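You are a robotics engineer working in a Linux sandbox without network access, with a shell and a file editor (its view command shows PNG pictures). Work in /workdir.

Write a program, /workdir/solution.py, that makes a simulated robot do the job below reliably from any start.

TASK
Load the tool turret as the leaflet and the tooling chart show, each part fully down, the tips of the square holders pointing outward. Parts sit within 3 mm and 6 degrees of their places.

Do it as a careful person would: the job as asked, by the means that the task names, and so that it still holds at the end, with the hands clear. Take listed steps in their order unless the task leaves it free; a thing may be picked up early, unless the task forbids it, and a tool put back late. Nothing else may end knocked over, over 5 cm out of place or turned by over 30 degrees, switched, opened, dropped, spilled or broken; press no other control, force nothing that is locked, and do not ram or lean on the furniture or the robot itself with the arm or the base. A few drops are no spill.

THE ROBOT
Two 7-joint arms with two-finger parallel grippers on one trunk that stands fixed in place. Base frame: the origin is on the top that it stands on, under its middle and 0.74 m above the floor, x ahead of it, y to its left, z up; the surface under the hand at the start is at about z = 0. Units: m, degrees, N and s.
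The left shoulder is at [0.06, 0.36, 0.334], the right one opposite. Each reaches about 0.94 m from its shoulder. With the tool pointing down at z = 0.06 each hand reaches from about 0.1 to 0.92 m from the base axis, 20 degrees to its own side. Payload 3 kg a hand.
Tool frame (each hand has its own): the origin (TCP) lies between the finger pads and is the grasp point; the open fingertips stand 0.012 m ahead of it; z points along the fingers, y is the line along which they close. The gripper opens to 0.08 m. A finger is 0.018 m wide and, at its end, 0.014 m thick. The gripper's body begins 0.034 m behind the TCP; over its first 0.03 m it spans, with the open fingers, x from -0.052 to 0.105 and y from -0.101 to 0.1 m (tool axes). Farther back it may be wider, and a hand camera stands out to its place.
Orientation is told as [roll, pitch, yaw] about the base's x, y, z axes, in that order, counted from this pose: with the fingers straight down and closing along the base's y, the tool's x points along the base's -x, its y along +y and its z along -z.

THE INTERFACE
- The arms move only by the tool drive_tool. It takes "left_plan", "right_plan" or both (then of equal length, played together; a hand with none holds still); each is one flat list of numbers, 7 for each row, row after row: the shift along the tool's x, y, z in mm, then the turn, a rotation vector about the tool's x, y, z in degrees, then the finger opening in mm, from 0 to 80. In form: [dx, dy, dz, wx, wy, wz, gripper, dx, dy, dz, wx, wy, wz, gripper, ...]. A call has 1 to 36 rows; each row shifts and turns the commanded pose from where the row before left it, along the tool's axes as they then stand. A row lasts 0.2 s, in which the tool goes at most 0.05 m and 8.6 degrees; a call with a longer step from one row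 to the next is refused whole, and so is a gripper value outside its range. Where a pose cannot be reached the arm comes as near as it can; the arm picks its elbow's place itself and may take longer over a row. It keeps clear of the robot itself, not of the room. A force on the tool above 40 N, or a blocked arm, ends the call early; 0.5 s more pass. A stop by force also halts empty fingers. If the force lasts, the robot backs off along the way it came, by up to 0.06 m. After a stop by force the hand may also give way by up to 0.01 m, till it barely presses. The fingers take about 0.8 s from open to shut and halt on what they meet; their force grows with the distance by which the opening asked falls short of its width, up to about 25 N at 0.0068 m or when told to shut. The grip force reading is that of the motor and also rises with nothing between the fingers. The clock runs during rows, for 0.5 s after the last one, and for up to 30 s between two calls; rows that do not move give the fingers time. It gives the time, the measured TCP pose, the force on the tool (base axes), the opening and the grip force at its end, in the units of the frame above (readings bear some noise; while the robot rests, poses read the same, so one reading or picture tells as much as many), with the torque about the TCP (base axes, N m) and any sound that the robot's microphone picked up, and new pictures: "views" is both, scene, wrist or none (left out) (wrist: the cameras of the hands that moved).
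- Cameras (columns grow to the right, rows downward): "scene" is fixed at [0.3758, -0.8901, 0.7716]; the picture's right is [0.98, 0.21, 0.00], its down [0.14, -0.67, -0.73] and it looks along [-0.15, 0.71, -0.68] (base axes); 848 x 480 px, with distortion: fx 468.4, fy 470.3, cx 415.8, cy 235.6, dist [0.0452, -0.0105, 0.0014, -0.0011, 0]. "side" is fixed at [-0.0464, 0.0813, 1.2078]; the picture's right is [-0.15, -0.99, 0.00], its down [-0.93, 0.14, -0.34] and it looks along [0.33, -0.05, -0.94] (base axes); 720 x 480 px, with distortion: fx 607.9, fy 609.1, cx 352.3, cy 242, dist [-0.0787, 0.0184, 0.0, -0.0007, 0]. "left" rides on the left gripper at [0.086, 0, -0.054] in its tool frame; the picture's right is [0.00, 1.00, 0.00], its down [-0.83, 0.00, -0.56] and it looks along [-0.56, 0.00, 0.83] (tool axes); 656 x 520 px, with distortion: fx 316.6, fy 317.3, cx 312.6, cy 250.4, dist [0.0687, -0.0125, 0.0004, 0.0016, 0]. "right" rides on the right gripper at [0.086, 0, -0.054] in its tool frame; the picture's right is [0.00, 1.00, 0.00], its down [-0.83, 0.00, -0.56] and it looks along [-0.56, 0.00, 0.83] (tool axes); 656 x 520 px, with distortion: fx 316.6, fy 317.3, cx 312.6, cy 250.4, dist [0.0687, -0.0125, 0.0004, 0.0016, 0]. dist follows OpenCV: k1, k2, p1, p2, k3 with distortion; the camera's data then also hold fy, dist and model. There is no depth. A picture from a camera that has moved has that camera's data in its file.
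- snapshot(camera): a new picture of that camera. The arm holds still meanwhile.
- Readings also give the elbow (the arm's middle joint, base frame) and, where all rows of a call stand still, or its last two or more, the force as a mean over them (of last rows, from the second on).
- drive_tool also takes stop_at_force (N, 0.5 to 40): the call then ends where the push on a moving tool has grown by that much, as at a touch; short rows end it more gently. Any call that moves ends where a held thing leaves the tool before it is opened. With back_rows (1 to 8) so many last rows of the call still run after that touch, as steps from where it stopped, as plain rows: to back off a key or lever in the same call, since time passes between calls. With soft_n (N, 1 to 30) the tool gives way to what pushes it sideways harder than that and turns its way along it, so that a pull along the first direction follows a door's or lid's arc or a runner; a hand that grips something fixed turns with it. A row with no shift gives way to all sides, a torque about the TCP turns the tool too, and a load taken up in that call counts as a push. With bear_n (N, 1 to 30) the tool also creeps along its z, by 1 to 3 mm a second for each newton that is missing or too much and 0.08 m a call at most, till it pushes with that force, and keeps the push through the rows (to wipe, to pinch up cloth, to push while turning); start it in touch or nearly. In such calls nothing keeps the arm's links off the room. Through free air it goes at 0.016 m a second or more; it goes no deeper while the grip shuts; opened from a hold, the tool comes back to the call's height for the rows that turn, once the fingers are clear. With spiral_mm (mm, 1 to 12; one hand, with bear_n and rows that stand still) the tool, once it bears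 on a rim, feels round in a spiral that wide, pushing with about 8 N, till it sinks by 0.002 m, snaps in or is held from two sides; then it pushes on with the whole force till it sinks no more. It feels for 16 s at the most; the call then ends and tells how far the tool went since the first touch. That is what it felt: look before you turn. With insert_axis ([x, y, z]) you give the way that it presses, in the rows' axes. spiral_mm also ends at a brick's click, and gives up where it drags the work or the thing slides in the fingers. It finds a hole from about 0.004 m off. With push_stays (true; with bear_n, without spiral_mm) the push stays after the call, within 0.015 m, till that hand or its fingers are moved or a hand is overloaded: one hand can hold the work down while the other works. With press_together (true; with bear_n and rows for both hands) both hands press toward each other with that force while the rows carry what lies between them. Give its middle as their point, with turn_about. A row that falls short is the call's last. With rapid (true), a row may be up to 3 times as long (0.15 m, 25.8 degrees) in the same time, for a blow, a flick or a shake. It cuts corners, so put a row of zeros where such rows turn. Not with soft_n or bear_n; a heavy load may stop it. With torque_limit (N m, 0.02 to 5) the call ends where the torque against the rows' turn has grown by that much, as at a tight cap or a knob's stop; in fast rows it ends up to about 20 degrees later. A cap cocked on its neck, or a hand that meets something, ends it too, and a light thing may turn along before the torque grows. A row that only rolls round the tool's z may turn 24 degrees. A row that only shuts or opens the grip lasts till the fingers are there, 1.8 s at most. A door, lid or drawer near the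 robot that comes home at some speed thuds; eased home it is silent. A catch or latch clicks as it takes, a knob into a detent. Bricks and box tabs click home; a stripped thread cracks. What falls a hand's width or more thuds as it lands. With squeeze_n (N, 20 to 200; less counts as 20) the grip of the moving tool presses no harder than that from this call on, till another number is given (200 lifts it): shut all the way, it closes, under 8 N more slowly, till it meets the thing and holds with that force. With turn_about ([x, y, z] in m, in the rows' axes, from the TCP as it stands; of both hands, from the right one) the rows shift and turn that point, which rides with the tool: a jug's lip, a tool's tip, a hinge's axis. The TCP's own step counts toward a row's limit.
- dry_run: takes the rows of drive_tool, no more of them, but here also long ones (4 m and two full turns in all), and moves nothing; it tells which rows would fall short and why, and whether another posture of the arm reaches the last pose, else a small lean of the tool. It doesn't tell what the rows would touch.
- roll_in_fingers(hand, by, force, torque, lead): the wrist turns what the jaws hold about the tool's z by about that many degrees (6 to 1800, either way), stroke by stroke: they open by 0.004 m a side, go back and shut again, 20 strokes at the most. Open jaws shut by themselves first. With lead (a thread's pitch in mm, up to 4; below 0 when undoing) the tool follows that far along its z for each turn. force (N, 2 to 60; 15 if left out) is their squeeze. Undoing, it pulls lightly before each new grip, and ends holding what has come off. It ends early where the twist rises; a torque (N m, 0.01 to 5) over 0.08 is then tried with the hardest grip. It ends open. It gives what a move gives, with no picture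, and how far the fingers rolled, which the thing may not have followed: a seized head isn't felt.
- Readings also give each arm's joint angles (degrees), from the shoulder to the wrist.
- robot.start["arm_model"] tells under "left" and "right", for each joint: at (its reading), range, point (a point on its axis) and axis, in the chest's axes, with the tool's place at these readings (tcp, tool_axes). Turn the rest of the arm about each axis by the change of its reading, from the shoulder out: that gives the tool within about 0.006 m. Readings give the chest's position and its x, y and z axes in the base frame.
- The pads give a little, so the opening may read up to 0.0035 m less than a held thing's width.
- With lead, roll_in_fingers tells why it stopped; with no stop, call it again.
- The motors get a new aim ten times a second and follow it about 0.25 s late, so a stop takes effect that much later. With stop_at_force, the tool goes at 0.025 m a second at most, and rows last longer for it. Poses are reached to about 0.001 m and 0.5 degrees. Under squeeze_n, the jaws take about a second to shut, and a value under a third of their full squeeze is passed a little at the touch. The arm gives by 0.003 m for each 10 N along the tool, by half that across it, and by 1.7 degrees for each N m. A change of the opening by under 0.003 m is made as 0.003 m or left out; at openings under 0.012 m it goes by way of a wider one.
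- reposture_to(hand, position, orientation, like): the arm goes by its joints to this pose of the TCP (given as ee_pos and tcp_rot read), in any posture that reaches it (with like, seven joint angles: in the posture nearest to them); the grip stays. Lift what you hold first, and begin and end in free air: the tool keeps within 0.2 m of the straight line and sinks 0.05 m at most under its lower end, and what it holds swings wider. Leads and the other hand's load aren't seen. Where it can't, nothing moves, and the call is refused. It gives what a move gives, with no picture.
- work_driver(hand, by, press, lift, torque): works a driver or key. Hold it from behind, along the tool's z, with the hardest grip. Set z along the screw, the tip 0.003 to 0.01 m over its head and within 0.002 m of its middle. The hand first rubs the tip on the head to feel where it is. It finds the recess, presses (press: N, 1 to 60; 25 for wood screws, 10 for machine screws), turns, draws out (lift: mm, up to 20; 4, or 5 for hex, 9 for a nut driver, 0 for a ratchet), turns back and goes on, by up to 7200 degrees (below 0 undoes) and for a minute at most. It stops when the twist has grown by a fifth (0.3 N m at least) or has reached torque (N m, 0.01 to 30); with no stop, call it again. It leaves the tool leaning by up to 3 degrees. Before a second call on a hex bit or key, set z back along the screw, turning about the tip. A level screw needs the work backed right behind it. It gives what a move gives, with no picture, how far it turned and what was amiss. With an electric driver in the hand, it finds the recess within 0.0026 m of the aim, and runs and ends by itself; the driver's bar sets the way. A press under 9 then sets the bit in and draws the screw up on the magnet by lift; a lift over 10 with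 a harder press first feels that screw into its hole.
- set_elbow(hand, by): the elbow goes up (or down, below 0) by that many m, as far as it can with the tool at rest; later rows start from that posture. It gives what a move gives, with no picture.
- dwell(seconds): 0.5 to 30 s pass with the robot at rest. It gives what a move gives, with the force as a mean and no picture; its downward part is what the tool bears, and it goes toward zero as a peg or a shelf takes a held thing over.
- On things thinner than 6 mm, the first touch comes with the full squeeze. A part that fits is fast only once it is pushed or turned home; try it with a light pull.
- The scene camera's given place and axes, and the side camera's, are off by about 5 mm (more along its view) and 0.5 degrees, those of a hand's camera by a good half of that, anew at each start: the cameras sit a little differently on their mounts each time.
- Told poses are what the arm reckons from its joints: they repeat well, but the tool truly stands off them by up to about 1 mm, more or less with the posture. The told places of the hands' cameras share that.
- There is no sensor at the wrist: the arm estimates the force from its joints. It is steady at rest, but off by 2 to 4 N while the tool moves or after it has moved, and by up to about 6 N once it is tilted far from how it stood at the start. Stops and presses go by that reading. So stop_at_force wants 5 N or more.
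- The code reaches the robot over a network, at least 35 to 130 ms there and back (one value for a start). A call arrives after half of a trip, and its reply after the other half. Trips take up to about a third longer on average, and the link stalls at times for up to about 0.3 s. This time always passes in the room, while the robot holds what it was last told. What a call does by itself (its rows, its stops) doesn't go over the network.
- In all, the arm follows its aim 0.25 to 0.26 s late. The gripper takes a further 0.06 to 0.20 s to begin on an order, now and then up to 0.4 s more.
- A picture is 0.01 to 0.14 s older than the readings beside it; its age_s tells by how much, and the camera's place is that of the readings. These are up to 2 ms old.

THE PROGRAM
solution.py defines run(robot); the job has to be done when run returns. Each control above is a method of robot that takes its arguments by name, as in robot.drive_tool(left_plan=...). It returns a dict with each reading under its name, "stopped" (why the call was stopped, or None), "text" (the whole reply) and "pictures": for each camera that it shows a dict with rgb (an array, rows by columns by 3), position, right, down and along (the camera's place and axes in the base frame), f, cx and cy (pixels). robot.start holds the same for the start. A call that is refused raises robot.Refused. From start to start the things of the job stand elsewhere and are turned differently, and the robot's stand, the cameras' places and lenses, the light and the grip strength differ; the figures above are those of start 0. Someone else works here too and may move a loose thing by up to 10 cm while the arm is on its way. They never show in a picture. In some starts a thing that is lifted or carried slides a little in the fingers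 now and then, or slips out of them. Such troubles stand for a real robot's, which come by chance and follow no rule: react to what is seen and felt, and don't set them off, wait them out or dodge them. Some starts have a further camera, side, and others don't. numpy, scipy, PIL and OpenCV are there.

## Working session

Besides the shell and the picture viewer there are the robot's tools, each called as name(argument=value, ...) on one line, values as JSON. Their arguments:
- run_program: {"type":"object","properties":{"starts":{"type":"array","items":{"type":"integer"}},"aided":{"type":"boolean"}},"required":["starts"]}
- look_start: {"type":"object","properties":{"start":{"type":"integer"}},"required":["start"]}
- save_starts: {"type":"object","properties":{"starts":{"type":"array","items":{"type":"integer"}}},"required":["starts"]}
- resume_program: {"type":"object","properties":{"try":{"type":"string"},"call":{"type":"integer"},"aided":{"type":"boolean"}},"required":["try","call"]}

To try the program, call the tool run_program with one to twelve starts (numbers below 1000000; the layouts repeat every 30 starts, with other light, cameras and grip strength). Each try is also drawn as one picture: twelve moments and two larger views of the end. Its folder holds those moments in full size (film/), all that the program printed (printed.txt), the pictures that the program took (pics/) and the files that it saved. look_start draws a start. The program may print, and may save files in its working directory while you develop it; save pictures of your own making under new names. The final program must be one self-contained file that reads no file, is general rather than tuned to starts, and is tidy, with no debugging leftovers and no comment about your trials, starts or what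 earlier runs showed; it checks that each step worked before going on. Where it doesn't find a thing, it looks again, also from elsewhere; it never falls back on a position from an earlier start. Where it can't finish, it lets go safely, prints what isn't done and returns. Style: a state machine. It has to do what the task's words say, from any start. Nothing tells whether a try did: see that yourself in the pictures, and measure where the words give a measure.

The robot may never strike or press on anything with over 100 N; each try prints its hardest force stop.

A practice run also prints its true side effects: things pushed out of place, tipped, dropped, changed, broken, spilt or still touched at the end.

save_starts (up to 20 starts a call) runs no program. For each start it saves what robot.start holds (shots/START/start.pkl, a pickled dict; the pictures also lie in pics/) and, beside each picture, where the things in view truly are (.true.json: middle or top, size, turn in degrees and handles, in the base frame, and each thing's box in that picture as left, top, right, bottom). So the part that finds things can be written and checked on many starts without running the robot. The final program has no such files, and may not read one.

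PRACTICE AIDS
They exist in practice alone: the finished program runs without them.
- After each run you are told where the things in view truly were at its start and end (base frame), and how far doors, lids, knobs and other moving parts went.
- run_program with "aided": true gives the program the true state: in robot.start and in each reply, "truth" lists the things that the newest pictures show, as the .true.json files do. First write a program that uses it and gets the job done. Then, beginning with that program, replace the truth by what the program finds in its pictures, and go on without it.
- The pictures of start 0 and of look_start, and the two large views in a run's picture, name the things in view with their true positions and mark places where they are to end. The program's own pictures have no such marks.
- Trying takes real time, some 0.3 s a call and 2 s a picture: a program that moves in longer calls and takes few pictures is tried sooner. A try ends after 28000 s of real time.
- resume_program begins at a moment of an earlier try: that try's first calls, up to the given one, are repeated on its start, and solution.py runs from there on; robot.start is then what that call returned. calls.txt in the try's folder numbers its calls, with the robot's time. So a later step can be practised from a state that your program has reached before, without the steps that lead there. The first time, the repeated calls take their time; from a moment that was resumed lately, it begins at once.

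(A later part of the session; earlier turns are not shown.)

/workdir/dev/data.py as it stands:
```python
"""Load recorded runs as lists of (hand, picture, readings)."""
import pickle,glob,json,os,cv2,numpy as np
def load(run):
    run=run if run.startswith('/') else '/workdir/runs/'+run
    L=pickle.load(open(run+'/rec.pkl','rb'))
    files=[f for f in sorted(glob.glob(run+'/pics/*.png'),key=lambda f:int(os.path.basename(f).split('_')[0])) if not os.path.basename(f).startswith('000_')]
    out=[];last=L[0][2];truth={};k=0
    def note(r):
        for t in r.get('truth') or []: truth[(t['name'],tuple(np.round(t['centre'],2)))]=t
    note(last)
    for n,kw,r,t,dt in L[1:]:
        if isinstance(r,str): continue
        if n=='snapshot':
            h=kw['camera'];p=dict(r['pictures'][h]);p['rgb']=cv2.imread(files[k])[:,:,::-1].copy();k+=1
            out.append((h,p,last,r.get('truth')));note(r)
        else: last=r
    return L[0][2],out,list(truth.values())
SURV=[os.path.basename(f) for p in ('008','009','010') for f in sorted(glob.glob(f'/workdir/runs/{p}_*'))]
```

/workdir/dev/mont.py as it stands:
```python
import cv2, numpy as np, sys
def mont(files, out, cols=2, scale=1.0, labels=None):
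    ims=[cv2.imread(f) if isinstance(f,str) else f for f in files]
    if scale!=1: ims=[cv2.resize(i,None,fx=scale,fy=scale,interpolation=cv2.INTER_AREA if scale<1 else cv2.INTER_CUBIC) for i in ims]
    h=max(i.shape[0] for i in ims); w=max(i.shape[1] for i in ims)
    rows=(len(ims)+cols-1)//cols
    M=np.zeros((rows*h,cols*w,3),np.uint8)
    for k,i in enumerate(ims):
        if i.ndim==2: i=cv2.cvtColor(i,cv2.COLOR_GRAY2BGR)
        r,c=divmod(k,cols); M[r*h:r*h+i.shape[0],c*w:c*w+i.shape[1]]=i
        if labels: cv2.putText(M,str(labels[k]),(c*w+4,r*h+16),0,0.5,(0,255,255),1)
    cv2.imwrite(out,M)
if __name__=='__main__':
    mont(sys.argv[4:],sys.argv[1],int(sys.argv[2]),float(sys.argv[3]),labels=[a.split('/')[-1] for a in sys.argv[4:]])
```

```bash
cd /workdir; cat src/p7_planning.py
```

```text
# ---------------------------------------------------------------------------------- planning

Grip = namedtuple("Grip", "cost pose width")              # pose: the tool in the part's frame
Stance = namedtuple("Stance", "cost tool hover")          # hover: the joints with the tool risen
Plan = namedtuple("Plan", "cost arm part width pick goal job", defaults=[None])      # a nudge: width 0, goal a shift
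EASY, HARD, NUDGE = 5.5, 11, 15                           # costs: taken at once; worth avoiding; that of a nudge
RISE, STRIDE = 0.075, 0.025
PLAY = 0.003                                              # the least gap between an open finger and its part
SPINS = spun(np.arange(24) * np.pi / 12)


@functools.cache
def grips(kind):
    """The ways to hold a part of that kind: both pads meet it well, and nothing else of the hand does."""
    shape, found = Thing(kind), []
    for hold in kind.holds:
        offsets = sorted({sign * offset for offset in hold.offsets for sign in (1, -1)})
        pads = np.array([[(x, y, z) for x in (-0.006, 0, 0.006) for z in (-0.003, 0.003, 0.009)]
                         for y in (-hold.width / 2, hold.width / 2)])
        for height, offset, way, tilt in itertools.product(hold.heights, offsets, hold.ways, rad(np.arange(-180, 180, 15))):
            past_axis = 0.009 * (abs(np.sin(tilt)) + abs(np.cos(tilt))) - abs(offset)
            if kind.symmetric and way is ENDWISE:
                if offset < 0 or abs(tilt - np.pi / 2) > 0.01:
                    continue
            elif offset * np.sin(tilt) < -1e-6 or (kind.symmetric and past_axis < 0.0035):
                continue
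            for flip in range(1 if kind.symmetric else 2):
                pose = frame(height * Z, way) @ frame(offset * X, turn(1, tilt) @ DOWN @ turn(2, flip * np.pi)) @ frame(-PAD * Z)
                if (shape.distance(apply(pose, pads)).min(1).max() < 0.0021
                        and shape.distance(apply(pose, BODY_POINTS)).min() > 0.004
                        and shape.distance(apply(pose, finger_points(hold.width + 0.002))).min() > 0.0009):
                    sight = (pose @ CAMERA)[:3, 3] - pose[:3, 3]
                    end_on = kind.length > 0.08 and abs(sight[2]) > 0.9 * norm(sight)
                    cost = 0.25 * hold.heights.index(height) + 80 * abs(offset) + 2 * (way is ENDWISE) + 1.5 * end_on
                    found.append(Grip(cost, pose, hold.width))
    return found


def cheapest(options):
    return min(filter(None, options), key=lambda option: option.cost, default=None)


def lean_cost(tools):
    return 1.5 * np.arccos(np.clip(-tools[..., 2, 2], -1, 1)) ** 2


def holding(kind, poses, grip):
    """The tool poses with which the grip holds a part at any of these poses."""
    return (np.reshape(poses, (-1, 1, 4, 4)) @ (SPINS if kind.symmetric else SPINS[:1]) @ grip).reshape(-1, 4, 4)


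def ranked(kind, *ends):
    """The grips worth trying for a part that has to be held at these poses, each after its least cost."""
    bounds = [(grip.cost + sum(lean_cost(holding(kind, poses, grip.pose)).min() for poses in ends), grip)
              for grip in grips(kind)]
    return sorted((pair for pair in bounds if pair[0] < 7), key=lambda pair: pair[0])


def hand_costs(tools, width, things, leeway=0.0):
    """The cost of coming down to each tool pose with the fingers just open; inf where there is no room."""
    costs, tight = np.where(tools[:, 2, 2] < 0.05, lean_cost(tools), np.inf), np.zeros(len(tools), bool)
    for height, weight in ((0, 1), (0.02, 0), (RISE, 0.3)):
        for points, wanted, scale in ((finger_points(width + 2 * PLAY), 0.0012, 0.002), (BODY_POINTS, 0.006, 0.006)):
            free = np.isfinite(costs)
            gaps = clearance(things, apply(shifted(tools[free], height * Z), points), enough=wanted + 4 * scale) + leeway
            costs[free] += np.where(gaps > wanted / 4, 2 * weight * np.exp(np.minimum((wanted - gaps) / scale, 1)), np.inf)
            tight[free] |= gaps < wanted
    return costs + 7 * tight


def opening_for(tool, width, things):
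    """The opening that shares the room fairly between the part and its neighbours."""
    for play in (0.008, 0.006, 0.0045):
        points = apply(shifted(tool, 0.004 * Z), finger_points(width + 2 * play))
        if clearance(things, points[None] + (0, 0, 0))[0] > 0.7 * play:
            return width + 2 * play
    return width + 2 * PLAY


def ways_to_let_go(kind):
    """The ways to rest, from upright on, and a slant from which a part that stood on its head tips onto its side."""
    return sorted(kind.rests + [turn(1, rad(30)) @ kind.rests[1]], key=lambda axes: -axes[2, 2])


def pushers(part, way):
    """Tool poses with the fingers together, low behind a part that is to be pushed that way; and their costs."""
    pitches, yaws = np.reshape(np.meshgrid(rad([0, 20, -20, 42, -42]), np.arange(12) * np.pi / 6), (2, -1))
    tools = frame(axes=tool_axes(pitches, yaws + np.arctan2(way[1], way[0])))
    tools = shifted(tools, -0.006 * tools[:, :3, 2])
    heights = apply(part.pose, part.kind.vertices)[:, 2]
    tips = heights.min() + np.clip(np.ptp(heights) / 2 - 0.005, 0.003, 0.012)
    tools[:, 2, 3] += tips - apply(tools, finger_points(2 * PLAY))[..., 2].min(1)
    starts, costs = [], []
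    for aside in np.array([0, 0.25, -0.25, 0.6, -0.6]) * part.kind.size:
        line = part.middle + aside * np.cross(Z, way) - np.arange(0.09, 0, -0.002)[:, None] * way
        gaps = part.distance(line)
        for gap in (0.014, 0.021) if gaps.min() < 0.006 else ():
            starts.append(line[np.argmax(gaps < gap)] * (1, 1, 0))
            costs.append(0.5 * np.sin(2 * yaws) ** 2 + 4 * abs(aside) / part.kind.size)
    return shifted(tools, np.array(starts)[:, None]).reshape(-1, 4, 4), np.ravel(costs)


class Planner:
    """Chooses arms, grips and postures for looking and for carrying."""

    def __init__(self, rig):
        self.rig, self.scene = rig, rig.scene
        self.assessed = set()                             # parts known to stay within easy reach
        self.known_picks = defaultdict(dict)              # by part and grip, while the scene stays as it is
        self.failed = []                                  # tool poses at which a grip went wrong
        self.shifts = Counter()                           # how often each part was set aside

    def stance(self, arm, tools, costs, near, things, rise=RISE):
        """The cheapest free posture for one of the tool poses from which the tool can rise; or None."""
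        free = np.flatnonzero(np.isfinite(costs))
        postures = [arm.postures(tool, 110 if len(free) < 8 else 50) for tool in tools[free]]
        which = np.repeat(free, [len(joints) for joints in postures])
        joints = np.vstack(postures + [np.zeros((0, 7))])

        def strain(joints):
            return (np.exp(-abs(arm.slack(joints)) / 0.12).sum(-1) + 0.12 * norm((joints - HOME) * JOINT_WEIGHTS)
                    + 0.07 * joints[..., 2] ** 2 + 0.05 * joints[..., 4] ** 2 + 0.1 * norm((joints - near) * JOINT_WEIGHTS))

        order = np.argsort(costs[which] + 2 * strain(joints))
        for first in range(0, min(len(order), 600), 100):
            batch = order[first:first + 100]
            room = self.rig.link_room(arm, joints[batch], things, PARK)
            batch, room = batch[room > 0], room[room > 0]
            if not len(batch):
                continue
            way = arm.follow(joints[batch], [shifted(tools[which[batch]], z * Z) for z in np.linspace(0, rise, 4)])
            room = np.minimum(room, self.rig.link_room(arm, way[:, -1], things, PARK))
            swing = norm(np.diff(way, axis=1)).max(1)
            good = (room > 0) & (arm.slack(way).min((1, 2)) > rad(3)) & (swing < 0.22)
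            for barred in arm.barred:
                good &= norm(way[:, -1] - barred) > 0.8
            totals = (costs[which[batch]] + strain(way[:, 0]) + strain(way[:, -1]) + np.exp(-abs(room) / 0.012)
                      + 10 * np.maximum(swing - 0.1, 0))
            if good.any():
                best = np.where(good, totals, np.inf).argmin()
                return Stance(totals[best], tools[which[batch[best]]], way[best, -1])
        return None

    def viewpoint(self, arm, tools):
        """A stance for the first of the tool poses, or one that costs clearly less; or None."""
        tools = np.reshape(tools, (-1, 4, 4))
        free = clearance(self.scene.things, apply(tools, HAND_BALLS), HAND_RADII) > 0.015
        return self.stance(arm, tools, np.where(free, 0.02 * np.arange(len(tools)), np.inf), arm.joints, self.scene.things, 0)

    def picks(self, part, grip, things):
        """The stances, by arm, in which the part can be taken with the grip."""
        tools = holding(part.kind, part.pose, grip.pose)
        costs = hand_costs(tools, grip.width, things)
        for tool in self.failed:
            costs += 4 * (norm(apply(tools, HAND_BALLS) - apply(tool, HAND_BALLS)).max(1) < 0.02)
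        stances = {arm: self.stance(arm, tools, costs, arm.joints, things) for arm in self.rig.arms}
        return {arm: stance for arm, stance in stances.items() if stance}

    def effort(self, part, things):
        """The cost of picking the part up among these things, unless it is plainly easy."""
        least = np.inf
        for bound, grip in ranked(part.kind, part.pose):
            if bound > least - 0.8 or least < 2:
                break
            least = min([least] + [grip.cost + stance.cost for stance in self.picks(part, grip, things).values()])
        return least

    def handy(self, part, things):
        """Whether a part that lies among these things is easy to stand up."""
        return any(stance.cost < 4.5 for _, grip in ranked(part.kind, part.pose, np.eye(4))[:4]
                   for stance in self.picks(part, grip, things).values())

    def carry(self, part, goals):
        """The cheapest plan to take the part to the first of the goals that is easy to get to; or None.

        Each goal is one or more poses that are equally good.
        """
        things, picks, best = self.scene.without(part), self.known_picks[part], None
        for goal in goals:
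            for bound, grip in ranked(part.kind, part.pose, goal):
                if best and bound > best.cost - 1.2:
                    break
                if id(grip) not in picks:
                    picks[id(grip)] = self.picks(part, grip, things)
                starts = {arm: start for arm, start in picks[id(grip)].items()
                          if not best or grip.cost + start.cost < best.cost - 1}
                if not starts:
                    continue
                tools = holding(part.kind, goal, grip.pose)
                costs = hand_costs(tools, grip.width, things)
                for arm, start in starts.items():
                    end = self.stance(arm, tools, costs, start.hover, things)
                    if end and (not best or grip.cost + start.cost + end.cost < best.cost):
                        best = Plan(grip.cost + start.cost + end.cost, arm, part, grip.width, start, goal)
            if best and best.cost - best.pick.cost < EASY:
                break
        return best

    def set_down(self, arm, goal):
        """The stance in which the arm's load is at the goal; or None."""
        tools = holding(arm.load.kind, goal, inverse(arm.load.pose))
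        costs = hand_costs(tools, round(arm.opening, 3), self.scene.things, 0.0015)
        return self.stance(arm, tools, costs, arm.joints, self.scene.things)

    def openness(self, part, places):
        """The room for the part at these places, and their merit, which also counts the arms' reach."""
        room = np.min([thing.distance(places) for thing in self.scene.without(part)]
                      + [-self.scene.bench.kind.key.sideways(places) - 0.05], 0)
        reach = np.min([abs(norm(places[:, :2] - arm.shoulder[:2]) - 0.42) for arm in self.rig.arms], 0)
        chance = self.scene.chance.normal(0, 0.004, len(places))
        return room, np.minimum(room, 0.14) - 0.3 * np.maximum(reach - 0.08, 0) + chance

    def rests(self, part, ways):
        """Goals where a part can be set aside in the open, for each of the ways in which it may be turned."""
        kind, things = part.kind, self.scene.without(part)
        places = at_height(np.mgrid[0.16:0.56:0.02, -0.8:0.8:0.02].reshape(2, -1).T, 0.02)
        room, merit = self.openness(part, places)
        away = norm(places[:, :2] - part.middle[:2])
        merit = np.where((room < kind.size + 0.01) | (away < 0.05), -np.inf, merit - 0.04 * away)
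        spots = []
        while len(spots) < 5 and np.isfinite(merit.max()):
            spots.append(places[merit.argmax(), :2])
            merit[norm(places[:, :2] - spots[-1]) < 0.12] = -np.inf
        for axes in ways:
            standing = abs(axes[2, 2]) > 0.99
            yaws = np.arange(1 if standing and kind.symmetric else 8) * np.pi / 4
            goals = [kind.resting(spot, turn(2, yaws) @ axes) for spot in spots]
            if not standing:
                yield from filter(len, (poses[[self.handy(Thing(kind, pose), things) for pose in poses]] for poses in goals))
            if not standing or kind.length < 10 * kind.shank.radius:
                yield from goals
            if axes[2, 2] > 0.99:
                yield from (seat @ spun(yaws) for seat in self.scene.free_seats(kind, HOLDER_STAND, TOOL_STAND))

    def in_the_way(self, seat, loose):
        """The loose parts that keep a part from coming down onto its seat."""
        points = np.vstack([apply(shifted(seat.pose, z * Z), seat.kind.surface) for z in (0, 0.03, 0.06)])
        return [part for part in loose if part.distance(points).min() < 0.002]

    def rescue(self, part, seats, fixed):
        """A plan to set the part aside, if what goes into the turret before it would hem it in; or None."""
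        last = max(index for index, (kind, _) in enumerate(JOBS) if kind is part.kind)
        future = list(seats.values())[:max(last, len(STEPS[0]))]
        near = min(norm(other.middle - part.middle) for other in future) < 0.2
        later = self.effort(part, fixed + future) if near else 0
        if later < 4 or self.effort(part, fixed) >= later - 1.5:
            self.assessed.add(part)
        elif self.effort(part, self.scene.without(part)) < later - 1:
            return self.aside(part)
        return None

    def aside(self, part):
        """A plan to set the part aside, as upright as it fairly can be; or None."""
        plans, ways = [], [axes for axes in ways_to_let_go(part.kind) if axes[2, 2] > part.axis[2] - 0.1]
        if self.shifts[part] < 4 and not self.scene.carries(part):
            for _, goals in itertools.groupby(self.rests(part, ways), lambda goal: round(goal[0, 2, 2], 1)):
                plans += filter(None, [self.carry(part, goals)])
                if plans and plans[-1].cost < HARD + self.shifts[part]:
                    return plans[-1]
        return cheapest(plans)

    def outlook(self, part, way):
        """What it would cost to get at the part after a push, and whether there is room for it."""
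        things, pose = self.scene.without(part), shifted(part.pose, way)
        room, merit = self.openness(part, part.middle[None] + way)
        if room[0] < 0.005 or clearance(things, apply(pose, part.kind.surface)[None])[0] < -0.008:
            return np.inf
        handy = defaultdict(list)
        for grip in (grip for grip in grips(part.kind) if grip.cost < 0.9):
            handy[grip.width] += [tool for tool in holding(part.kind, pose, grip.pose) if tool[2, 2] < -0.95]
        ease = min([12] + [hand_costs(np.array(tools), width, things).min() for width, tools in handy.items() if tools])
        returns = sum(norm(part.middle + way - place) < 0.02 for place in self.scene.in_vain)
        return ease - 60 * merit[0] + 12 * norm(way) + 3 * returns

    def nudge(self, part):
        """A plan to push a part that is hard to grip toward the open; or None."""
        things, options = self.scene.without(part), []
        for way in at_height(circle(1, 16, self.scene.chance.random()), 0):
            outlooks = itertools.takewhile(np.isfinite, (self.outlook(part, steps * STRIDE * way) for steps in range(1, 7)))
            options += [(outlook, tuple(way), steps) for steps, outlook in enumerate(outlooks, 1)]

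        @functools.cache
        def hands(way, steps):
            tools, costs = hands(way, steps - 1) if steps else pushers(part, np.array(way))
            costs = np.maximum(costs, hand_costs(shifted(tools, steps * STRIDE * np.array(way)), 0, things + [part] * (not steps))
                               + (0 if steps else costs))
            return tools[np.isfinite(costs)], costs[np.isfinite(costs)]

        for _, way, steps in sorted(options):
            plans, push = [], steps * STRIDE * np.array(way)
            for arm in self.rig.arms:
                if start := self.stance(arm, *hands(way, steps), arm.joints, things):
                    path = arm.follow(start.hover, [start.tool, *between(start.tool, shifted(start.tool, push), 6)])
                    if arm.slack(path).min() > rad(2) and self.rig.link_room(arm, path, things, PARK).min() > 0:
                        plans.append(Plan(NUDGE + 0.1 * start.cost, arm, part, 0, start, push))
            if plans:
                return cheapest(plans)
        return None

    def next_carry(self, jobs, placed):
        """A plan that does one of the jobs, or else makes way for one; or None."""
        self.known_picks.clear()
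        seats = loaded(self.scene.all(TURRET)[0], placed)
        loose = [part for part in self.scene.all(*PARTS) if part not in placed.values()]
        loose.sort(key=lambda part: -round(part.axis[2], 1))
        for part in loose:
            if part not in self.assessed and (plan := self.rescue(part, seats, self.scene.without(*loose))):
                return plan
        plans, obstacles = [], []
        wanted = [part for part in loose if any(part.kind is kind for kind, _ in jobs)]
        for job, part in itertools.product(jobs, wanted):
            if part.kind is job[0]:
                blocking = self.in_the_way(seats[job], [other for other in loose if other is not part])
                obstacles += blocking
                if not blocking and not self.scene.carries(part) and (plan := self.carry(part, [seats[job].pose])):
                    plans.append(plan._replace(job=job))
                    if plan.cost < EASY:
                        return plans[-1]
        near = [other for part in wanted + [seats[job] for job in jobs] for other in loose
                if norm(other.middle - part.middle) < 0.12]
        for part in dict.fromkeys(obstacles + wanted + near):
            if any(plan.cost < HARD for plan in plans):
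                break
            if not (plans and self.shifts[part] and part.axis[2] > 0.99):
                plans += filter(None, [self.aside(part)])
        for part in obstacles + wanted:
            if not any(plan.cost < NUDGE + 2 for plan in plans) and not self.scene.carries(part):
                plans += filter(None, [self.nudge(part)])
        return cheapest(plans)
```

```bash
cd /workdir; cat src/p6_motion.py; cat /tmp/a.txt /tmp/b.txt | tail -60
```

```text
# ------------------------------------------------------------------------------------ motion

HOME = rad([-12, -33, -2, 146, -1, 67, -13])
PARK = rad([-65, -30, 0, 135, 0, 75, -13])
UNFOLDED = rad([-15, 0, 110])                             # joints 2 to 4 where the wrist has room to turn over
JOINT_WEIGHTS = np.array([1, 1, 0.8, 0.8, 0.4, 0.4, 0.25])
TRAVEL_GAP, LINK_GAP = 0.018, 0.012


class Trouble(Exception):
    """A step did not go as planned."""


class NoWay(Trouble):
    """An arm cannot get to a posture; nothing was touched."""


class Rig:
    """The robot, and the moves that keep it clear of the scene."""

    def __init__(self, robot):
        self.robot = robot
        self.arms = [Arm(name, robot.start) for name in ("left", "right")]
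        self.scene = Scene(self.arms)

    def other(self, arm):
        return self.arms[arm is self.arms[0]]

    def command(self, control, **arguments):
        """Runs a control and tells why it was stopped, if it was."""
        reply = getattr(self.robot, control)(**arguments)
        for arm in self.arms:
            arm.read(reply)
        return reply["stopped"]

    def drive(self, arm, goal, step=0.03, **options):
        """Takes the tool straight to the goal, and tells why it was stopped, if it was."""
        offset = inverse(arm.pose) @ goal
        count = int(max(norm(offset[:3, 3]) / step, norm(rotvec(offset[:3, :3])) / rad(6))) + 1
        way = np.concatenate([arm.pose[None], between(arm.pose, goal, count)])
        steps = inverse(way[:-1]) @ way[1:]
        rows = np.c_[steps[:, :3, 3] * 1000, np.degrees(rotvec(steps[:, :3, :3])), np.full(count, arm.asked * 1000)]
        for first in range(0, count, 36):
            stopped = self.command("drive_tool", **{f"{arm.name}_plan": rows[first:first + 36].ravel().tolist()}, **options)
            if stopped:
                return stopped
        return None

    def feel(self, arm, goal, step, force):
        """A straight move that ends at a touch. The force reading drifts, so a stop has to repeat."""
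        for attempt in range(4):
            before = arm.pose
            stopped = self.drive(arm, goal, step, stop_at_force=force)
            if not stopped or norm(arm.pose[:3, 3] - goal[:3, 3]) < 0.004 or "left the tool" in stopped:
                break
            if attempt and norm(arm.pose[:3, 3] - before[:3, 3]) < 0.002:
                break
        return stopped

    def glide(self, arm, goal, step=0.03, force=None):
        """A straight move that has to arrive."""
        stopped = self.feel(arm, goal, step, force) if force else self.drive(arm, goal, step)
        if norm(arm.pose[:3, 3] - goal[:3, 3]) > 0.003:
            if stopped:
                raise Trouble(f"the {arm.name} hand was stopped on its way")
            arm.barred.append(arm.joints)
            raise NoWay(f"the {arm.name} hand does not reach")

    def rise(self, arm, height):
        """Lifts the tool by that much, or as far as the arm follows freely."""
        poses = between(arm.pose, shifted(arm.pose, height * Z), 8)
        way = arm.follow(arm.joints, poses)
        room = self.link_room(arm, way, self.scene.things, self.other(arm).joints)
        free = np.cumprod((arm.slack(way).min(1) > rad(1)) & (room > min(room[0], 0) - 0.004)).sum()
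        if free and height > 0.002:
            self.drive(arm, poses[free - 1], 0.015)

    def set_fingers(self, arm, opening):
        arm.asked = min(opening, WIDEST)
        self.command("drive_tool", **{f"{arm.name}_plan": [0.0] * 6 + [arm.asked * 1000]})

    def link_room(self, arm, joints, things, other_joints):
        """By how much the links in each posture are farther from everything than they must be."""
        balls, others = arm.balls(joints), self.other(arm).balls(other_joints)
        apart = (norm(balls[:, 6:, None] - others) - BALL_RADII[6:, None] - BALL_RADII).min((1, 2))
        clear = clearance(things, balls[:, MOVING_LINKS], BALL_RADII[MOVING_LINKS], 0.08)
        return np.min([clear - LINK_GAP, apart - 0.02, arm.own_gap(balls) + 0.002], 0)

    def room(self, arm, joints):
        """The same for the whole arm, with its fingers and its load, when it travels."""
        things = self.scene.things
        points = [BODY_POINTS, finger_points(round(arm.opening, 3))]
        if arm.load:
            points.append(apply(arm.load.pose, arm.load.kind.surface))
        clear = clearance(things, apply(arm.tool(joints), np.vstack(points)[::2]), enough=TRAVEL_GAP + 0.01)
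        return np.minimum(clear - TRAVEL_GAP, self.link_room(arm, joints, things, self.other(arm).joints))

    def route(self, arm, goal, shunned):
        """Postures that lead to the goal on free straight joint moves: a lazily checked road map."""
        nodes = np.array([arm.joints, goal])
        least = np.minimum(self.room(arm, nodes) - 0.006, 0)
        verdicts = {}

        def free(i, j):
            if (i, j) not in verdicts:
                share = np.linspace(0, 1, int(norm((nodes[i] - nodes[j]) * JOINT_WEIGHTS) / 0.035) + 3)
                limit = sum(least[k] * np.clip(1 - abs(share - at) * len(share) / 6, 0, 1)
                            for k, at in ((i, 0), (j, 1)) if k < 2)
                way = nodes[i] + share[:, None] * (nodes[j] - nodes[i])
                verdicts[i, j] = (not any(norm(way - joints).min() < 0.1 for joints in shunned)
                                  and all((self.room(arm, way[k::3]) >= (limit + 0 * share)[k::3]).all() for k in range(3)))
            return verdicts[i, j]

        raised = [arm.follow(joints, between(pose, shifted(pose, 0.18 * Z), 6))[[0, 1, 3, 5]]
                  for joints, pose in zip(nodes, arm.tool(nodes))]
        unfolded = [np.r_[share * joints[0], UNFOLDED, joints[4:]] for share in (0, 0.6, 1) for joints in nodes]
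        fresh = np.vstack(raised + unfolded + [HOME, PARK])
        for spread in (0.2, 0.3, 0.4, 0.5, 0.6, 0.7):
            fresh = fresh[(arm.slack(fresh).min(1) > rad(3)) & (abs(fresh[:, 1]) > rad(3)) & (self.room(arm, fresh) > 0)]
            nodes = np.vstack([nodes, fresh])
            costs = norm((nodes[:, None] - nodes) * JOINT_WEIGHTS) + 0.3
            for _ in range(60):
                for (i, j), verdict in verdicts.items():
                    costs[i, j] = costs[j, i] = costs[i, j] * verdict
                before = dijkstra(costs, indices=1, return_predecessors=True)[1]
                path = [0]
                while before[path[-1]] >= 0:
                    path.append(before[path[-1]])
                if path[-1] != 1:
                    break
                if all(free(*sorted(pair)) for pair in zip(path, path[1:])):
                    return nodes[path[1:]]
            mix = self.scene.chance.dirichlet([0.3] * 5, 24) @ np.array([nodes[0], goal, HOME, *unfolded[:2]])
            fresh = mix + self.scene.chance.normal(0, spread, mix.shape)
        arm.barred.append(goal)
        raise NoWay(f"no free way for the {arm.name} arm")

    def legs(self, arm, start, end):
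        """Splits a joint move into legs on which the tool goes nearly straight.

        The robot tilts a load the shortest way, whatever the joints would do; so that way has to be theirs, too.
        """
        tools = arm.tool(np.linspace(start, end, 9))
        straight = np.linspace(tools[0], tools[-1], 9)
        bulge = norm((tools - straight)[:, :3, 3]).max()
        sag = straight[:, 2, 3].min() - tools[:, 2, 3].min()
        sway = angle_between(tools[4, 2, :3], straight[4, 2, :3]) if arm.load else 0
        if bulge < 0.09 and sag < 0.025 and sway < rad(2.5) and abs(end - start).max() < rad(110):
            return [end]
        return self.legs(arm, start, (start + end) / 2) + self.legs(arm, (start + end) / 2, end)

    def travel(self, arm, goal):
        """Takes the arm to a posture through free air."""
        shunned = []
        for _ in range(7):
            path = [arm.joints, *self.route(arm, goal, shunned)]
            for joints in [leg for pair in zip(path, path[1:]) for leg in self.legs(arm, *pair)]:
                if not self.hop(arm, joints):
                    shunned.append((arm.joints + joints) / 2)
                    break
                if abs(arm.joints - joints).max() > rad(12):
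                    break
            errors = norm(arm.balls(arm.joints) - arm.balls(goal))
            if errors[MOVING_LINKS].max() < 0.06 and errors[-len(HAND_BALLS):].max() < 0.01:
                return
        arm.barred.append(goal)
        raise NoWay(f"the {arm.name} arm does not get to its posture")

    def hop(self, arm, joints):
        """One leg of a travel, by the joints or else straight; tells whether the robot took it."""
        pose = arm.tool(joints)
        angles = Rotation.from_matrix(pose[:3, :3] @ DOWN).as_euler("xyz", True)
        try:
            stopped = self.command("reposture_to", hand=arm.name, position=pose[:3, 3].tolist(),
                                   orientation=angles.tolist(), like=np.degrees(joints).tolist())
        except self.robot.Refused:
            way = arm.follow(arm.joints, between(arm.pose, pose, 24))
            if arm.slack(way).min() < rad(1) or self.room(arm, way).min() < -0.006:
                return False
            stopped = self.drive(arm, pose)
        if stopped:
            raise Trouble(f"the {arm.name} arm was stopped ({stopped})")
        return True

    def park(self, arm):
        if abs(arm.joints - PARK).max() > rad(20):
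            self.travel(arm, PARK)
```

```bash
cd /workdir; cat dev/all.sh; ls -la /tmp/a.txt /tmp/b.txt /tmp/all.log; ps aux | grep v1.py | head; cat dev/v1.py; cat dev/rv.py; cat dev/mt.py
```

```text
#!/bin/bash
# run a script over all surveys on two processes
cd /workdir/dev; export OMP_NUM_THREADS=1 OPENBLAS_NUM_THREADS=1
R=($(python -c "from data import SURV;print(*SURV)")); n=$(( ${#R[@]} / 2 ))
python $1 ${R[@]:0:$n} > /tmp/a.txt 2>&1 & python $1 ${R[@]:$n} > /tmp/b.txt 2>&1; wait; cat /tmp/a.txt /tmp/b.txt
-rw-r--r-- 1 agent agent 0 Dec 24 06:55 /tmp/a.txt
-rw-r--r-- 1 agent agent 0 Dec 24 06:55 /tmp/all.log
-rw-r--r-- 1 agent agent 0 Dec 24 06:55 /tmp/b.txt
agent     9382  0.0  0.1   5392  4200 ?        S    06:55   0:00 /bin/bash ./all.sh v1.py
agent     9822  0.0  0.0   4320  2648 ?        S    07:20   0:00 grep v1.py
import sys,time;sys.path.insert(0,'/workdir/dev')
from build import source
from data import *
from mont import mont
VERB=False
LOG=[]
def trace(*a):
    a=[(x.kind.name,x.middle,round(float(x.axis[2]),2)) if isinstance(x,Thing) else np.array(x)*(1e4,1,1,1) if isinstance(x,Verdict) else x for x in a];LOG.append(a)
    if VERB: print(*a)
exec(compile(source(),'sol','exec'))
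np.set_printoptions(precision=3,suppress=True,linewidth=190)
NM={'round tool holder':ROUND,'square tool holder':SQUARE,'blanking stopper':STOPPER,'reducing sleeve':SLEEVE,'stock stop':STOP,'holder stand':HOLDER_STAND,'twist drill':DRILL,'reamer':REAMER,'boring bar':BORING_BAR,'leaflet':LEAFLET,'tooling chart':CHART,'tool stand':TOOL_STAND}
def views_of(run):
    st,V,T=load(run);arms=[Arm(h,st) for h in('left','right')];out=[]
    for h,p,rd,_ in V:
        for a in arms: a.read(rd)
        i=int(h=='right');out.append(View(arms[i],arms[1-i],p,np.inf))
    return arms,out,T
def draw(view,things,z=1):
    im=cv2.resize(view.rgb[:,:,::-1],None,fx=z,fy=z,interpolation=cv2.INTER_CUBIC);im=np.ascontiguousarray(im);im[cv2.resize(view.open*1,None,fx=z,fy=z,interpolation=0)==0]//=2
    for t in things:
        p,n,c=view.outline(t,things)
        for u,v in ((view.project(apply(t.pose,p))+0.5)*z).astype(int): im[v,u]=(0,255,0) if t.kind in PARTS else (255,0,255)
    return im
def compare(sc,T,show=False):
    bad=[];E=[]
    for t in T:
        k=NM.get(t['name'])
        if not k: continue
        c=np.array(t['centre']);L=sc.all(k)
        if not L: bad.append(('missing',k.name,c));continue
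        def mid(th): return th.middle if k in BOARDS else apply(th.pose,((k.vertices.min(0)+k.vertices.max(0))/2)[None])[0]
        th=min(L,key=lambda th:norm(mid(th)-c));e=(mid(th)-c)*1000;tilt=np.degrees(np.arccos(np.clip(th.axis[2],-1,1)))
        yaw=np.degrees(np.arctan2(th.pose[1,0],th.pose[0,0]));dy=0
        if k is SQUARE and t['tilt']<3: dy=(yaw-t['yaw']+180)%360-180
        if k in FURNITURE: m={HOLDER_STAND:90,TOOL_STAND:180}.get(k,360);dy=(yaw-t['yaw']-90+m/2)%m-m/2
        if k in PARTS: E.append(norm(e))
        if show or norm(e)>(2.5 if k not in(LEAFLET,CHART) else 6) or abs(tilt-t['tilt'])>4 or abs(dy)>3: bad.append((k.name,c,'err',np.round(e,1),'tilt',round(tilt),t['tilt'],'dyaw',round(dy,1)))
    print('median err %.1f'%np.median(E),{k.name:n for k,n in sc.missing().items()})
    for b in bad: print('    ',*b)
def survey(run):
    t0=time.time();arms,V,T=views_of(run);sc=Scene(arms);sc.balance(V);t1=time.time();sc.find_bench(V)
    sc.search_furniture(V);sc.calibrate(V);sc.prop_boards(V);t2=time.time();sc.search_parts(V);t3=time.time()
    print(run,'t %.1f %.1f %.1f'%(t1-t0,t2-t1,t3-t2),'turret',*[(t.pose[:2,3],round(float(np.degrees(np.arctan2(t.pose[1,0],t.pose[0,0]))),1)) for t in sc.all(TURRET)],end=' ')
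    return sc,V,T
if __name__=='__main__':
    VERB=len(sys.argv)==2
    for run in sys.argv[1:] or SURV:
        sc,V,T=survey(run);compare(sc,T)
        pickle.dump(([(t.kind.name,t.pose) for t in sc.things],sc.bench.kind.vertices,T,list(LOG)),open(f'/workdir/dev/scenes/{int(run.split("start")[1])%30}.pkl','wb'))
        LOG.clear()
        if VERB: mont([draw(V[i],sc.things) for i in (1,2,3,10,11,12)],'/workdir/view/a.png',3)
"""replay the reviews of runs: rv.py RUN... [call] [-v]"""
from lk import *
def reviews(r):
    out=[];cur=None
    for t in r.T:
        if t[2]=='state':
            cur=[] if t[3] in('REVIEW','INSPECT') else None
            if cur is not None: out.append((t[0],t[3],cur))
        elif t[2]=='snap' and cur is not None: cur.append(t[0])
    return [o for o in out if o[2]]
def views_of(r,snaps):
    vs=[]
    for i in snaps:
        v,sc,arm=r.look(i);vs.append(v)
        if i==snaps[0]: first=sc
    return vs,first
def compare(sc,views):
    T={}
    for v in views:
        for t in v.truth: T[(t['name'],tuple(np.round(t['centre'],2)))]=t
    names={v:k for k,v in TRM.TN.items()};out=[];used=set()
    for t in T.values():
        k=KINDS.get(names.get(t['name'],t['name']))
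        if k not in PARTS: continue
        c=[p for p in sc.all(k)];p=min(c,key=lambda p:norm(TRM.mid((k.name,p.pose))-t['centre']),default=None)
        e=np.inf if p is None else norm(TRM.mid((k.name,p.pose))-t['centre'])
        if e>0.03: out.append(f"MISSED {k.name} {t['centre']} tilt {t['tilt']}");continue
        used.add(p);d=min(abs(TRM.tilt(p.pose)-t['tilt']),abs(180-TRM.tilt(p.pose)-t['tilt']) if k is STOPPER else 999)
        if e>0.004 or d>6: out.append(f"OFF {k.name} {t['centre']} {e*1000:.0f}mm tilt {TRM.tilt(p.pose):.0f}/{t['tilt']}")
    for p in sc.all(*PARTS):
        if p not in used and any(v.shows(p,sc.things) for v in views): out.append(f'EXTRA {p.kind.name} {np.round(p.middle,3)} tilt {TRM.tilt(p.pose):.0f}')
    return out
if __name__=='__main__':
    a=[x for x in sys.argv[1:] if x[0]!='-'];calls=[int(x) for x in a if x.isdigit()]
    for run in [x for x in a if not x.isdigit()]:
        r=Run(run)
        for call,name,snaps in reviews(r):
            if calls and call not in calls: continue
            if len(snaps)>8 and '-a' not in sys.argv: snaps=snaps[:3]
            views,sc=views_of(r,snaps);old={p:p.pose for p in sc.things};TRACE.clear();t=time.time();sc.review(views)
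            n=len({id(x[3]) for x in TRACE if x[0]=='reconsider'})
            ch=[f'{p.kind.name} {TRM.tilt(old[p]):.0f}->{TRM.tilt(p.pose):.0f}' for p in sc.all(*PARTS) if p in old and (abs(p.pose-old[p])[2]>[.05,.05,.05,.002]).any()]
            print(run,call,name,len(snaps),f'{time.time()-t:.0f}s recons {n}',ch,compare(sc,views),flush=True)
            if '-v' in sys.argv:
                for x in TRACE:
                    if x[0] in('reconsider','lead','settle','confirm','socket'): print('    ',x[0],x[1].kind.name,np.round(x[1].middle*1000),f'{TRM.tilt(x[1].pose):.0f}',*[np.array(y[1:]) for y in x[2:] if isinstance(y,Verdict)])
"""replay the in-hand measurements of runs: mt.py RUN... ; prints those that are off or were changed"""
from lk import *
def one(r,i,verbose=False):
    v,sc,arm=r.look(i);load=arm.load;before=v.tool@load.pose;TRACE.clear();t=time.time()
    verdict=sc.measure(load,v);P=v.tool@load.pose
    a,b=TRM.vs(r.L,i,(load.kind.name,before)),TRM.vs(r.L,i,(load.kind.name,P))
    if b is None: return None
    def bad(P,x): return norm(x[0])>3.5 or min(abs(TRM.tilt(P)-x[1]),abs(180-TRM.tilt(P)-x[1]))>4
    swung=norm(rotvec(P[:3,:3]@before[:3,:3].T))>0.001
    if bad(P,b) or swung or verbose:
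        print(os.path.basename(r.p),i,load.kind.name,'BAD' if bad(P,b) else 'ok ','was',np.round(a[0],1),f'{TRM.tilt(before):.0f}','now',np.round(b[0],1),f'{TRM.tilt(P):.0f}/{b[1]}',np.array(TRACE[0][2][2:]),np.array(verdict[2:]),flush=True)
    if verbose:
        for x in TRACE:
            if x[0]=='swung': print('    ',np.round(TRM.vs(r.L,i,(load.kind.name,x[1].pose))[0],1),f'{TRM.tilt(x[1].pose):.0f}',np.array(x[2][1:]))
    return TRACE[0][2].edges,time.time()-t
if __name__=='__main__':
    if sys.argv[-1].isdigit():
        r=Run(sys.argv[1])
        for i in sys.argv[2:]: one(r,int(i),True)
    else:
      for run in sys.argv[1:]:
        r=Run(run);R=np.array([x for i,s in r.snaps.items() if s[3]['load'] for x in [one(r,i)] if x])
        print(run,len(R),'edges<0.6: %.2f'%(R[:,0]<0.6).mean(),'time %.1f'%R[:,1].sum(),flush=True)
```

```bash
cd /workdir/dev; export OMP_NUM_THREADS=1 OPENBLAS_NUM_THREADS=1; cat lk.py | head -60; cat mt2.py mt3.py; cat cs.py; sleep 200; cat /tmp/all.log
```

```text
"""Rebuild the looks of a recorded run."""
import sys,time,os,glob,pickle;sys.path.insert(0,'/workdir/dev')
from build import source
from mont import mont
import tr as TRM
TRACE=[]
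def trace(*a): TRACE.append(a)
exec(compile(source(),'sol','exec'))
np.set_printoptions(precision=2,suppress=True,linewidth=190)
KINDS={k.name:k for k in [*PARTS,*FURNITURE,MAST,FOOT]}
class Run:
    def __init__(s,run):
        s.p=TRM.path(run);s.L,s.T=TRM.load(run)
        files=[f for f in sorted(glob.glob(s.p+'/pics/*.png'),key=lambda f:int(os.path.basename(f).split('_')[0])) if not os.path.basename(f).startswith('000_')]
        idx=[i for i,l in enumerate(s.L) if l[0]=='snapshot'];s.files=dict(zip(idx,files));s.snaps={t[0]:t for t in s.T if t[2]=='snap'}
    def look(s,i,arms=None,reach=None):
        _,_,_,v,scn,*rr=s.snaps[i];j=i;reach=reach or (rr[0] if rr else 0.13 if v['load'] else np.inf)
        while s.L[j][0]=='snapshot' or isinstance(s.L[j][2],str): j-=1
        own=arms is None
        arms=arms or [Arm(h,s.L[0][2]) for h in('left','right')]
        for a in arms: a.read(s.L[j][2])
        k=int(v['arm']=='right');arm=arms[k]
        if own: arm.mount=v['mount'];arm.white=v['white']
        arm.load=v['load'] and Thing(KINDS[v['load'][0]],v['load'][1])
        p=dict(s.L[i][2]['pictures'][arm.name]);p['rgb']=cv2.imread(s.files[i])[:,:,::-1].copy()
        view=View(arm,arms[1-k],p,reach)
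        if arm.white is not None: view.develop()
        sc=Scene(arms);sc.things[:]=[Thing(KINDS[n],P) for n,P in scn['things'] if n in KINDS];sc.things+=[Thing(prop(t.kind),t.pose) for t in sc.all(*BOARDS)]
        if scn['bench'] is not None:
            lo,hi=scn['bench'].min(0),scn['bench'].max(0);sc.bench=Thing(Kind('bench',[box(lo[0],hi[0],lo[1],hi[1],-0.001,0,'bench')]));sc.things.append(Thing(Kind('wall',[box(hi[0]+0.015,1,lo[1],hi[1],0,0.9)])))
        view.truth=s.L[i][2].get('truth') or []
        return view,sc,arm
def draw(view,things,z=1,crop=None,dots=True,others=None):
    im=np.ascontiguousarray(cv2.resize(view.rgb[:,:,::-1],None,fx=z,fy=z,interpolation=cv2.INTER_CUBIC));m=cv2.resize(view.open*1,None,fx=z,fy=z,interpolation=0)==0;im[m]=im[m]*0.7
    for t in things if dots else []:
        p,n,c=view.outline(t,others or things)
        for u,v in ((view.project(apply(t.pose,p))+0.5)*z).astype(int): im[v,u]=(0,255,0) if t.kind in PARTS else (255,0,255)
    if crop: x,y,w,h=(int(c*z) for c in crop);im=im[y:y+h,x:x+w]
    return im
if __name__=='__main__':
    r=Run(sys.argv[1]);ims=[]
    full='-f' in sys.argv
    for i in [int(x) for x in sys.argv[2:] if x[0]!='-']:
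        v,sc,arm=r.look(i);th=sc.things+([Thing(arm.load.kind,v.tool@arm.load.pose)] if arm.load else [])
        ims.append(draw(v,th) if full else draw(v,th,2,(215,200,200,290)))
    mont(ims,'/workdir/view/a.png',3 if full else 4)
"""collect the swung alternatives of all in-hand views: mt2.py out RUN..."""
from lk import *
out=[]
for run in sys.argv[2:]:
    r=Run(run)
    for i,s in r.snaps.items():
        if not s[3]['load']: continue
        v,sc,arm=r.look(i);load=arm.load;before=v.tool@load.pose;TRACE.clear()
        sc.measure(load,v)
        def e(P):
            x=TRM.vs(r.L,i,(load.kind.name,P))
            return x and (norm(x[0]),min(abs(TRM.tilt(P)-x[1]),abs(180-TRM.tilt(P)-x[1])))
        pads=(v.tool@frame(PAD*Z))[None,:3,3]
        alts=[(tuple(x[2]),np.degrees(norm(rotvec(x[1].pose[:3,:3]@before[:3,:3].T))),x[1].distance(pads)[0],e(x[1].pose),x[1].middle-Thing(load.kind,before).middle) for x in TRACE if x[0]=='swung']
        out.append((run,i,load.kind.name,tuple(TRACE[0][2]),e(before),alts))
pickle.dump(out,open(sys.argv[1],'wb'))
import pickle,numpy as np
np.set_printoptions(precision=2,suppress=True,linewidth=190)
D=pickle.load(open('/tmp/m1.pkl','rb'))+pickle.load(open('/tmp/m2.pkl','rb'))
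for run,i,k,v,e,alts in D:
    if e is None or not alts: continue
    good=e[0]<4 and e[1]<5
    best=v[3]*(1+0.6*v[3]);b=None
    for a in alts:
        m=a[0][3]-15*max(a[2]-0.004,0)+0.3*min(a[0][2]-v[2],0.0)
        if m>best and a[0][2]>v[2]-0.05: best,b=m,a
    if b is None:
        if not good: print('bad  kept',run,i,k,np.array(v[2:]),np.array(e))
    elif not (b[3][0]<3 and b[3][1]<3 and good): print('GOOD' if good else 'bad ',run,i,k,np.array(v[2:]),np.array(e),'->',np.array(b[0][2:]),'swing %.0f pad %.1f'%(b[1],b[2]*1000),np.array(b[3]))
"""statistics of the confirm verdicts after a release"""
import tr,sys,glob,os,numpy as np
from collections import defaultdict
S=defaultdict(list)
for p in sorted(glob.glob('/workdir/runs/01[68]*')+glob.glob('/workdir/runs/02*')):
    run=os.path.basename(p)
    try: L,T=tr.load(run)
    except Exception: continue
    st=None;job=None
    for i,cpu,tag,*x in T:
        if tag=='state': st=x[0]
        if tag=='plan' and x[0]: job=x[0]['job']
        if tag=='confirm' and st=='RELEASE':
            v=tr.vs(L,i,(x[0][0],x[2]))
            if v is None: continue
            ok=np.linalg.norm(v[0])<3 and abs(tr.tilt(x[2])-v[1])<5
            S[x[0][0],bool(job),ok].append(x[1][3])
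for k in sorted(S): print(k,len(S[k]),np.sort(S[k])[:8].round(2),'med %.2f'%np.median(S[k]))
008_start1 t 1.4 13.1 66.0 turret (array([ 0.34, -0.  ]), -0.0) median err 0.7 {}
008_start13 t 1.6 103.0 414.4 turret (array([ 0.341, -0.201]), 0.0) median err 1.2 {}
008_start15 t 2.6 35.2 144.9 turret (array([ 0.34 , -0.001]), -0.0) median err 1.2 {}
008_start22 t 0.9 9.9 99.7 turret (array([ 0.34, -0.1 ]), -0.0) median err 0.8 {}
008_start23 t 1.0 24.2 72.6 turret (array([ 0.291, -0.001]), -0.1) median err 1.0 {}
     red stopper [0.293 0.193 0.023] err [ 0.9 -1.2  0.2] tilt 19 159 dyaw 0
008_start25 t 0.9 24.7 85.7 turret (array([0.29 , 0.049]), -0.0) median err 1.0 {}
008_start27 t 2.2 30.6 88.9 turret (array([0.341, 0.099]), -0.1) median err 1.5 {}
008_start28 t 1.1 12.5 77.7 turret (array([0.34, 0.2 ]), 0.0) median err 0.7 {}
008_start3 t 2.0 11.0 40.1 turret (array([ 0.339, -0.1  ]), -0.0) median err 0.9 {}
     red stopper [0.206 0.072 0.022] err [-0.4  0.2  0. ] tilt 0 180 dyaw 0
008_start4 t 0.7 8.4 40.6 turret (array([ 0.341, -0.   ]), -0.0) median err 0.7 {}
008_start7 t 1.2 9.1 34.4 turret (array([ 0.34 , -0.001]), -0.0) median err 1.0 {}
008_start8 t 0.8 9.1 42.3 turret (array([0.34 , 0.001]), 0.0) median err 0.9 {}
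009_start10 t 0.7 9.3 33.9 turret (array([ 0.339, -0.099]), -0.1) median err 1.4 {}
009_start11 t 0.7 7.6 45.2 turret (array([ 0.34, -0.2 ]), 0.1) median err 0.7 {}
009_start12 t 0.8 9.4 45.2 turret (array([ 0.34, -0.2 ]), 0.1) median err 0.6 {}
009_start14 t 1.3 13.1 61.2 turret (array([0.29 , 0.001]), -0.1) median err 1.0 {}
009_start2 t 1.2 48.6 423.4 turret (array([ 0.34 , -0.199]), 0.0) median err 0.6 {}
     tooling chart [ 0.632 -0.599  0.133] err [-8.4  4.1 -0.5] tilt 0 0 dyaw -4.1
009_start30 t 1.4 45.9 168.6 turret (array([0.34, 0.  ]), -0.0) median err 0.7 {}
009_start5 t 1.0 16.5 82.7 turret (array([0.291, 0.1  ]), 0.0) median err 1.0 {}
009_start6 t 0.7 26.8 89.3 turret (array([0.34, 0.2 ]), 0.1) median err 0.6 {}
009_start9 t 1.6 13.0 86.7 turret (array([0.34 , 0.001]), 0.0) median err 0.8 {}
010_start16 t 0.9 24.9 94.1 turret (array([ 0.34, -0.1 ]), -0.0) median err 0.8 {}
010_start17 t 1.8 17.9 96.6 turret (array([0.34, 0.2 ]), 0.0) median err 0.7 {}
010_start18 t 0.8 11.9 39.3 turret (array([0.29 , 0.251]), -0.0) median err 0.9 {}
010_start19 t 0.7 9.1 49.7 turret (array([0.34, 0.1 ]), -0.0) median err 0.5 {}
010_start20 t 0.8 8.7 45.5 turret (array([ 0.34, -0.1 ]), -0.0) median err 0.7 {}
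010_start21 t 0.7 7.6 36.6 turret (array([0.341, 0.201]), 0.1) median err 1.3 {}
010_start24 t 0.7 8.0 41.8 turret (array([ 0.341, -0.1  ]), -0.0) median err 0.7 {}
010_start26 t 0.6 8.9 38.0 turret (array([ 0.34, -0.2 ]), -0.0) median err 0.7 {}
010_start29 t 0.7 9.6 49.5 turret (array([ 0.339, -0.1  ]), -0.0) median err 0.9 {}
```

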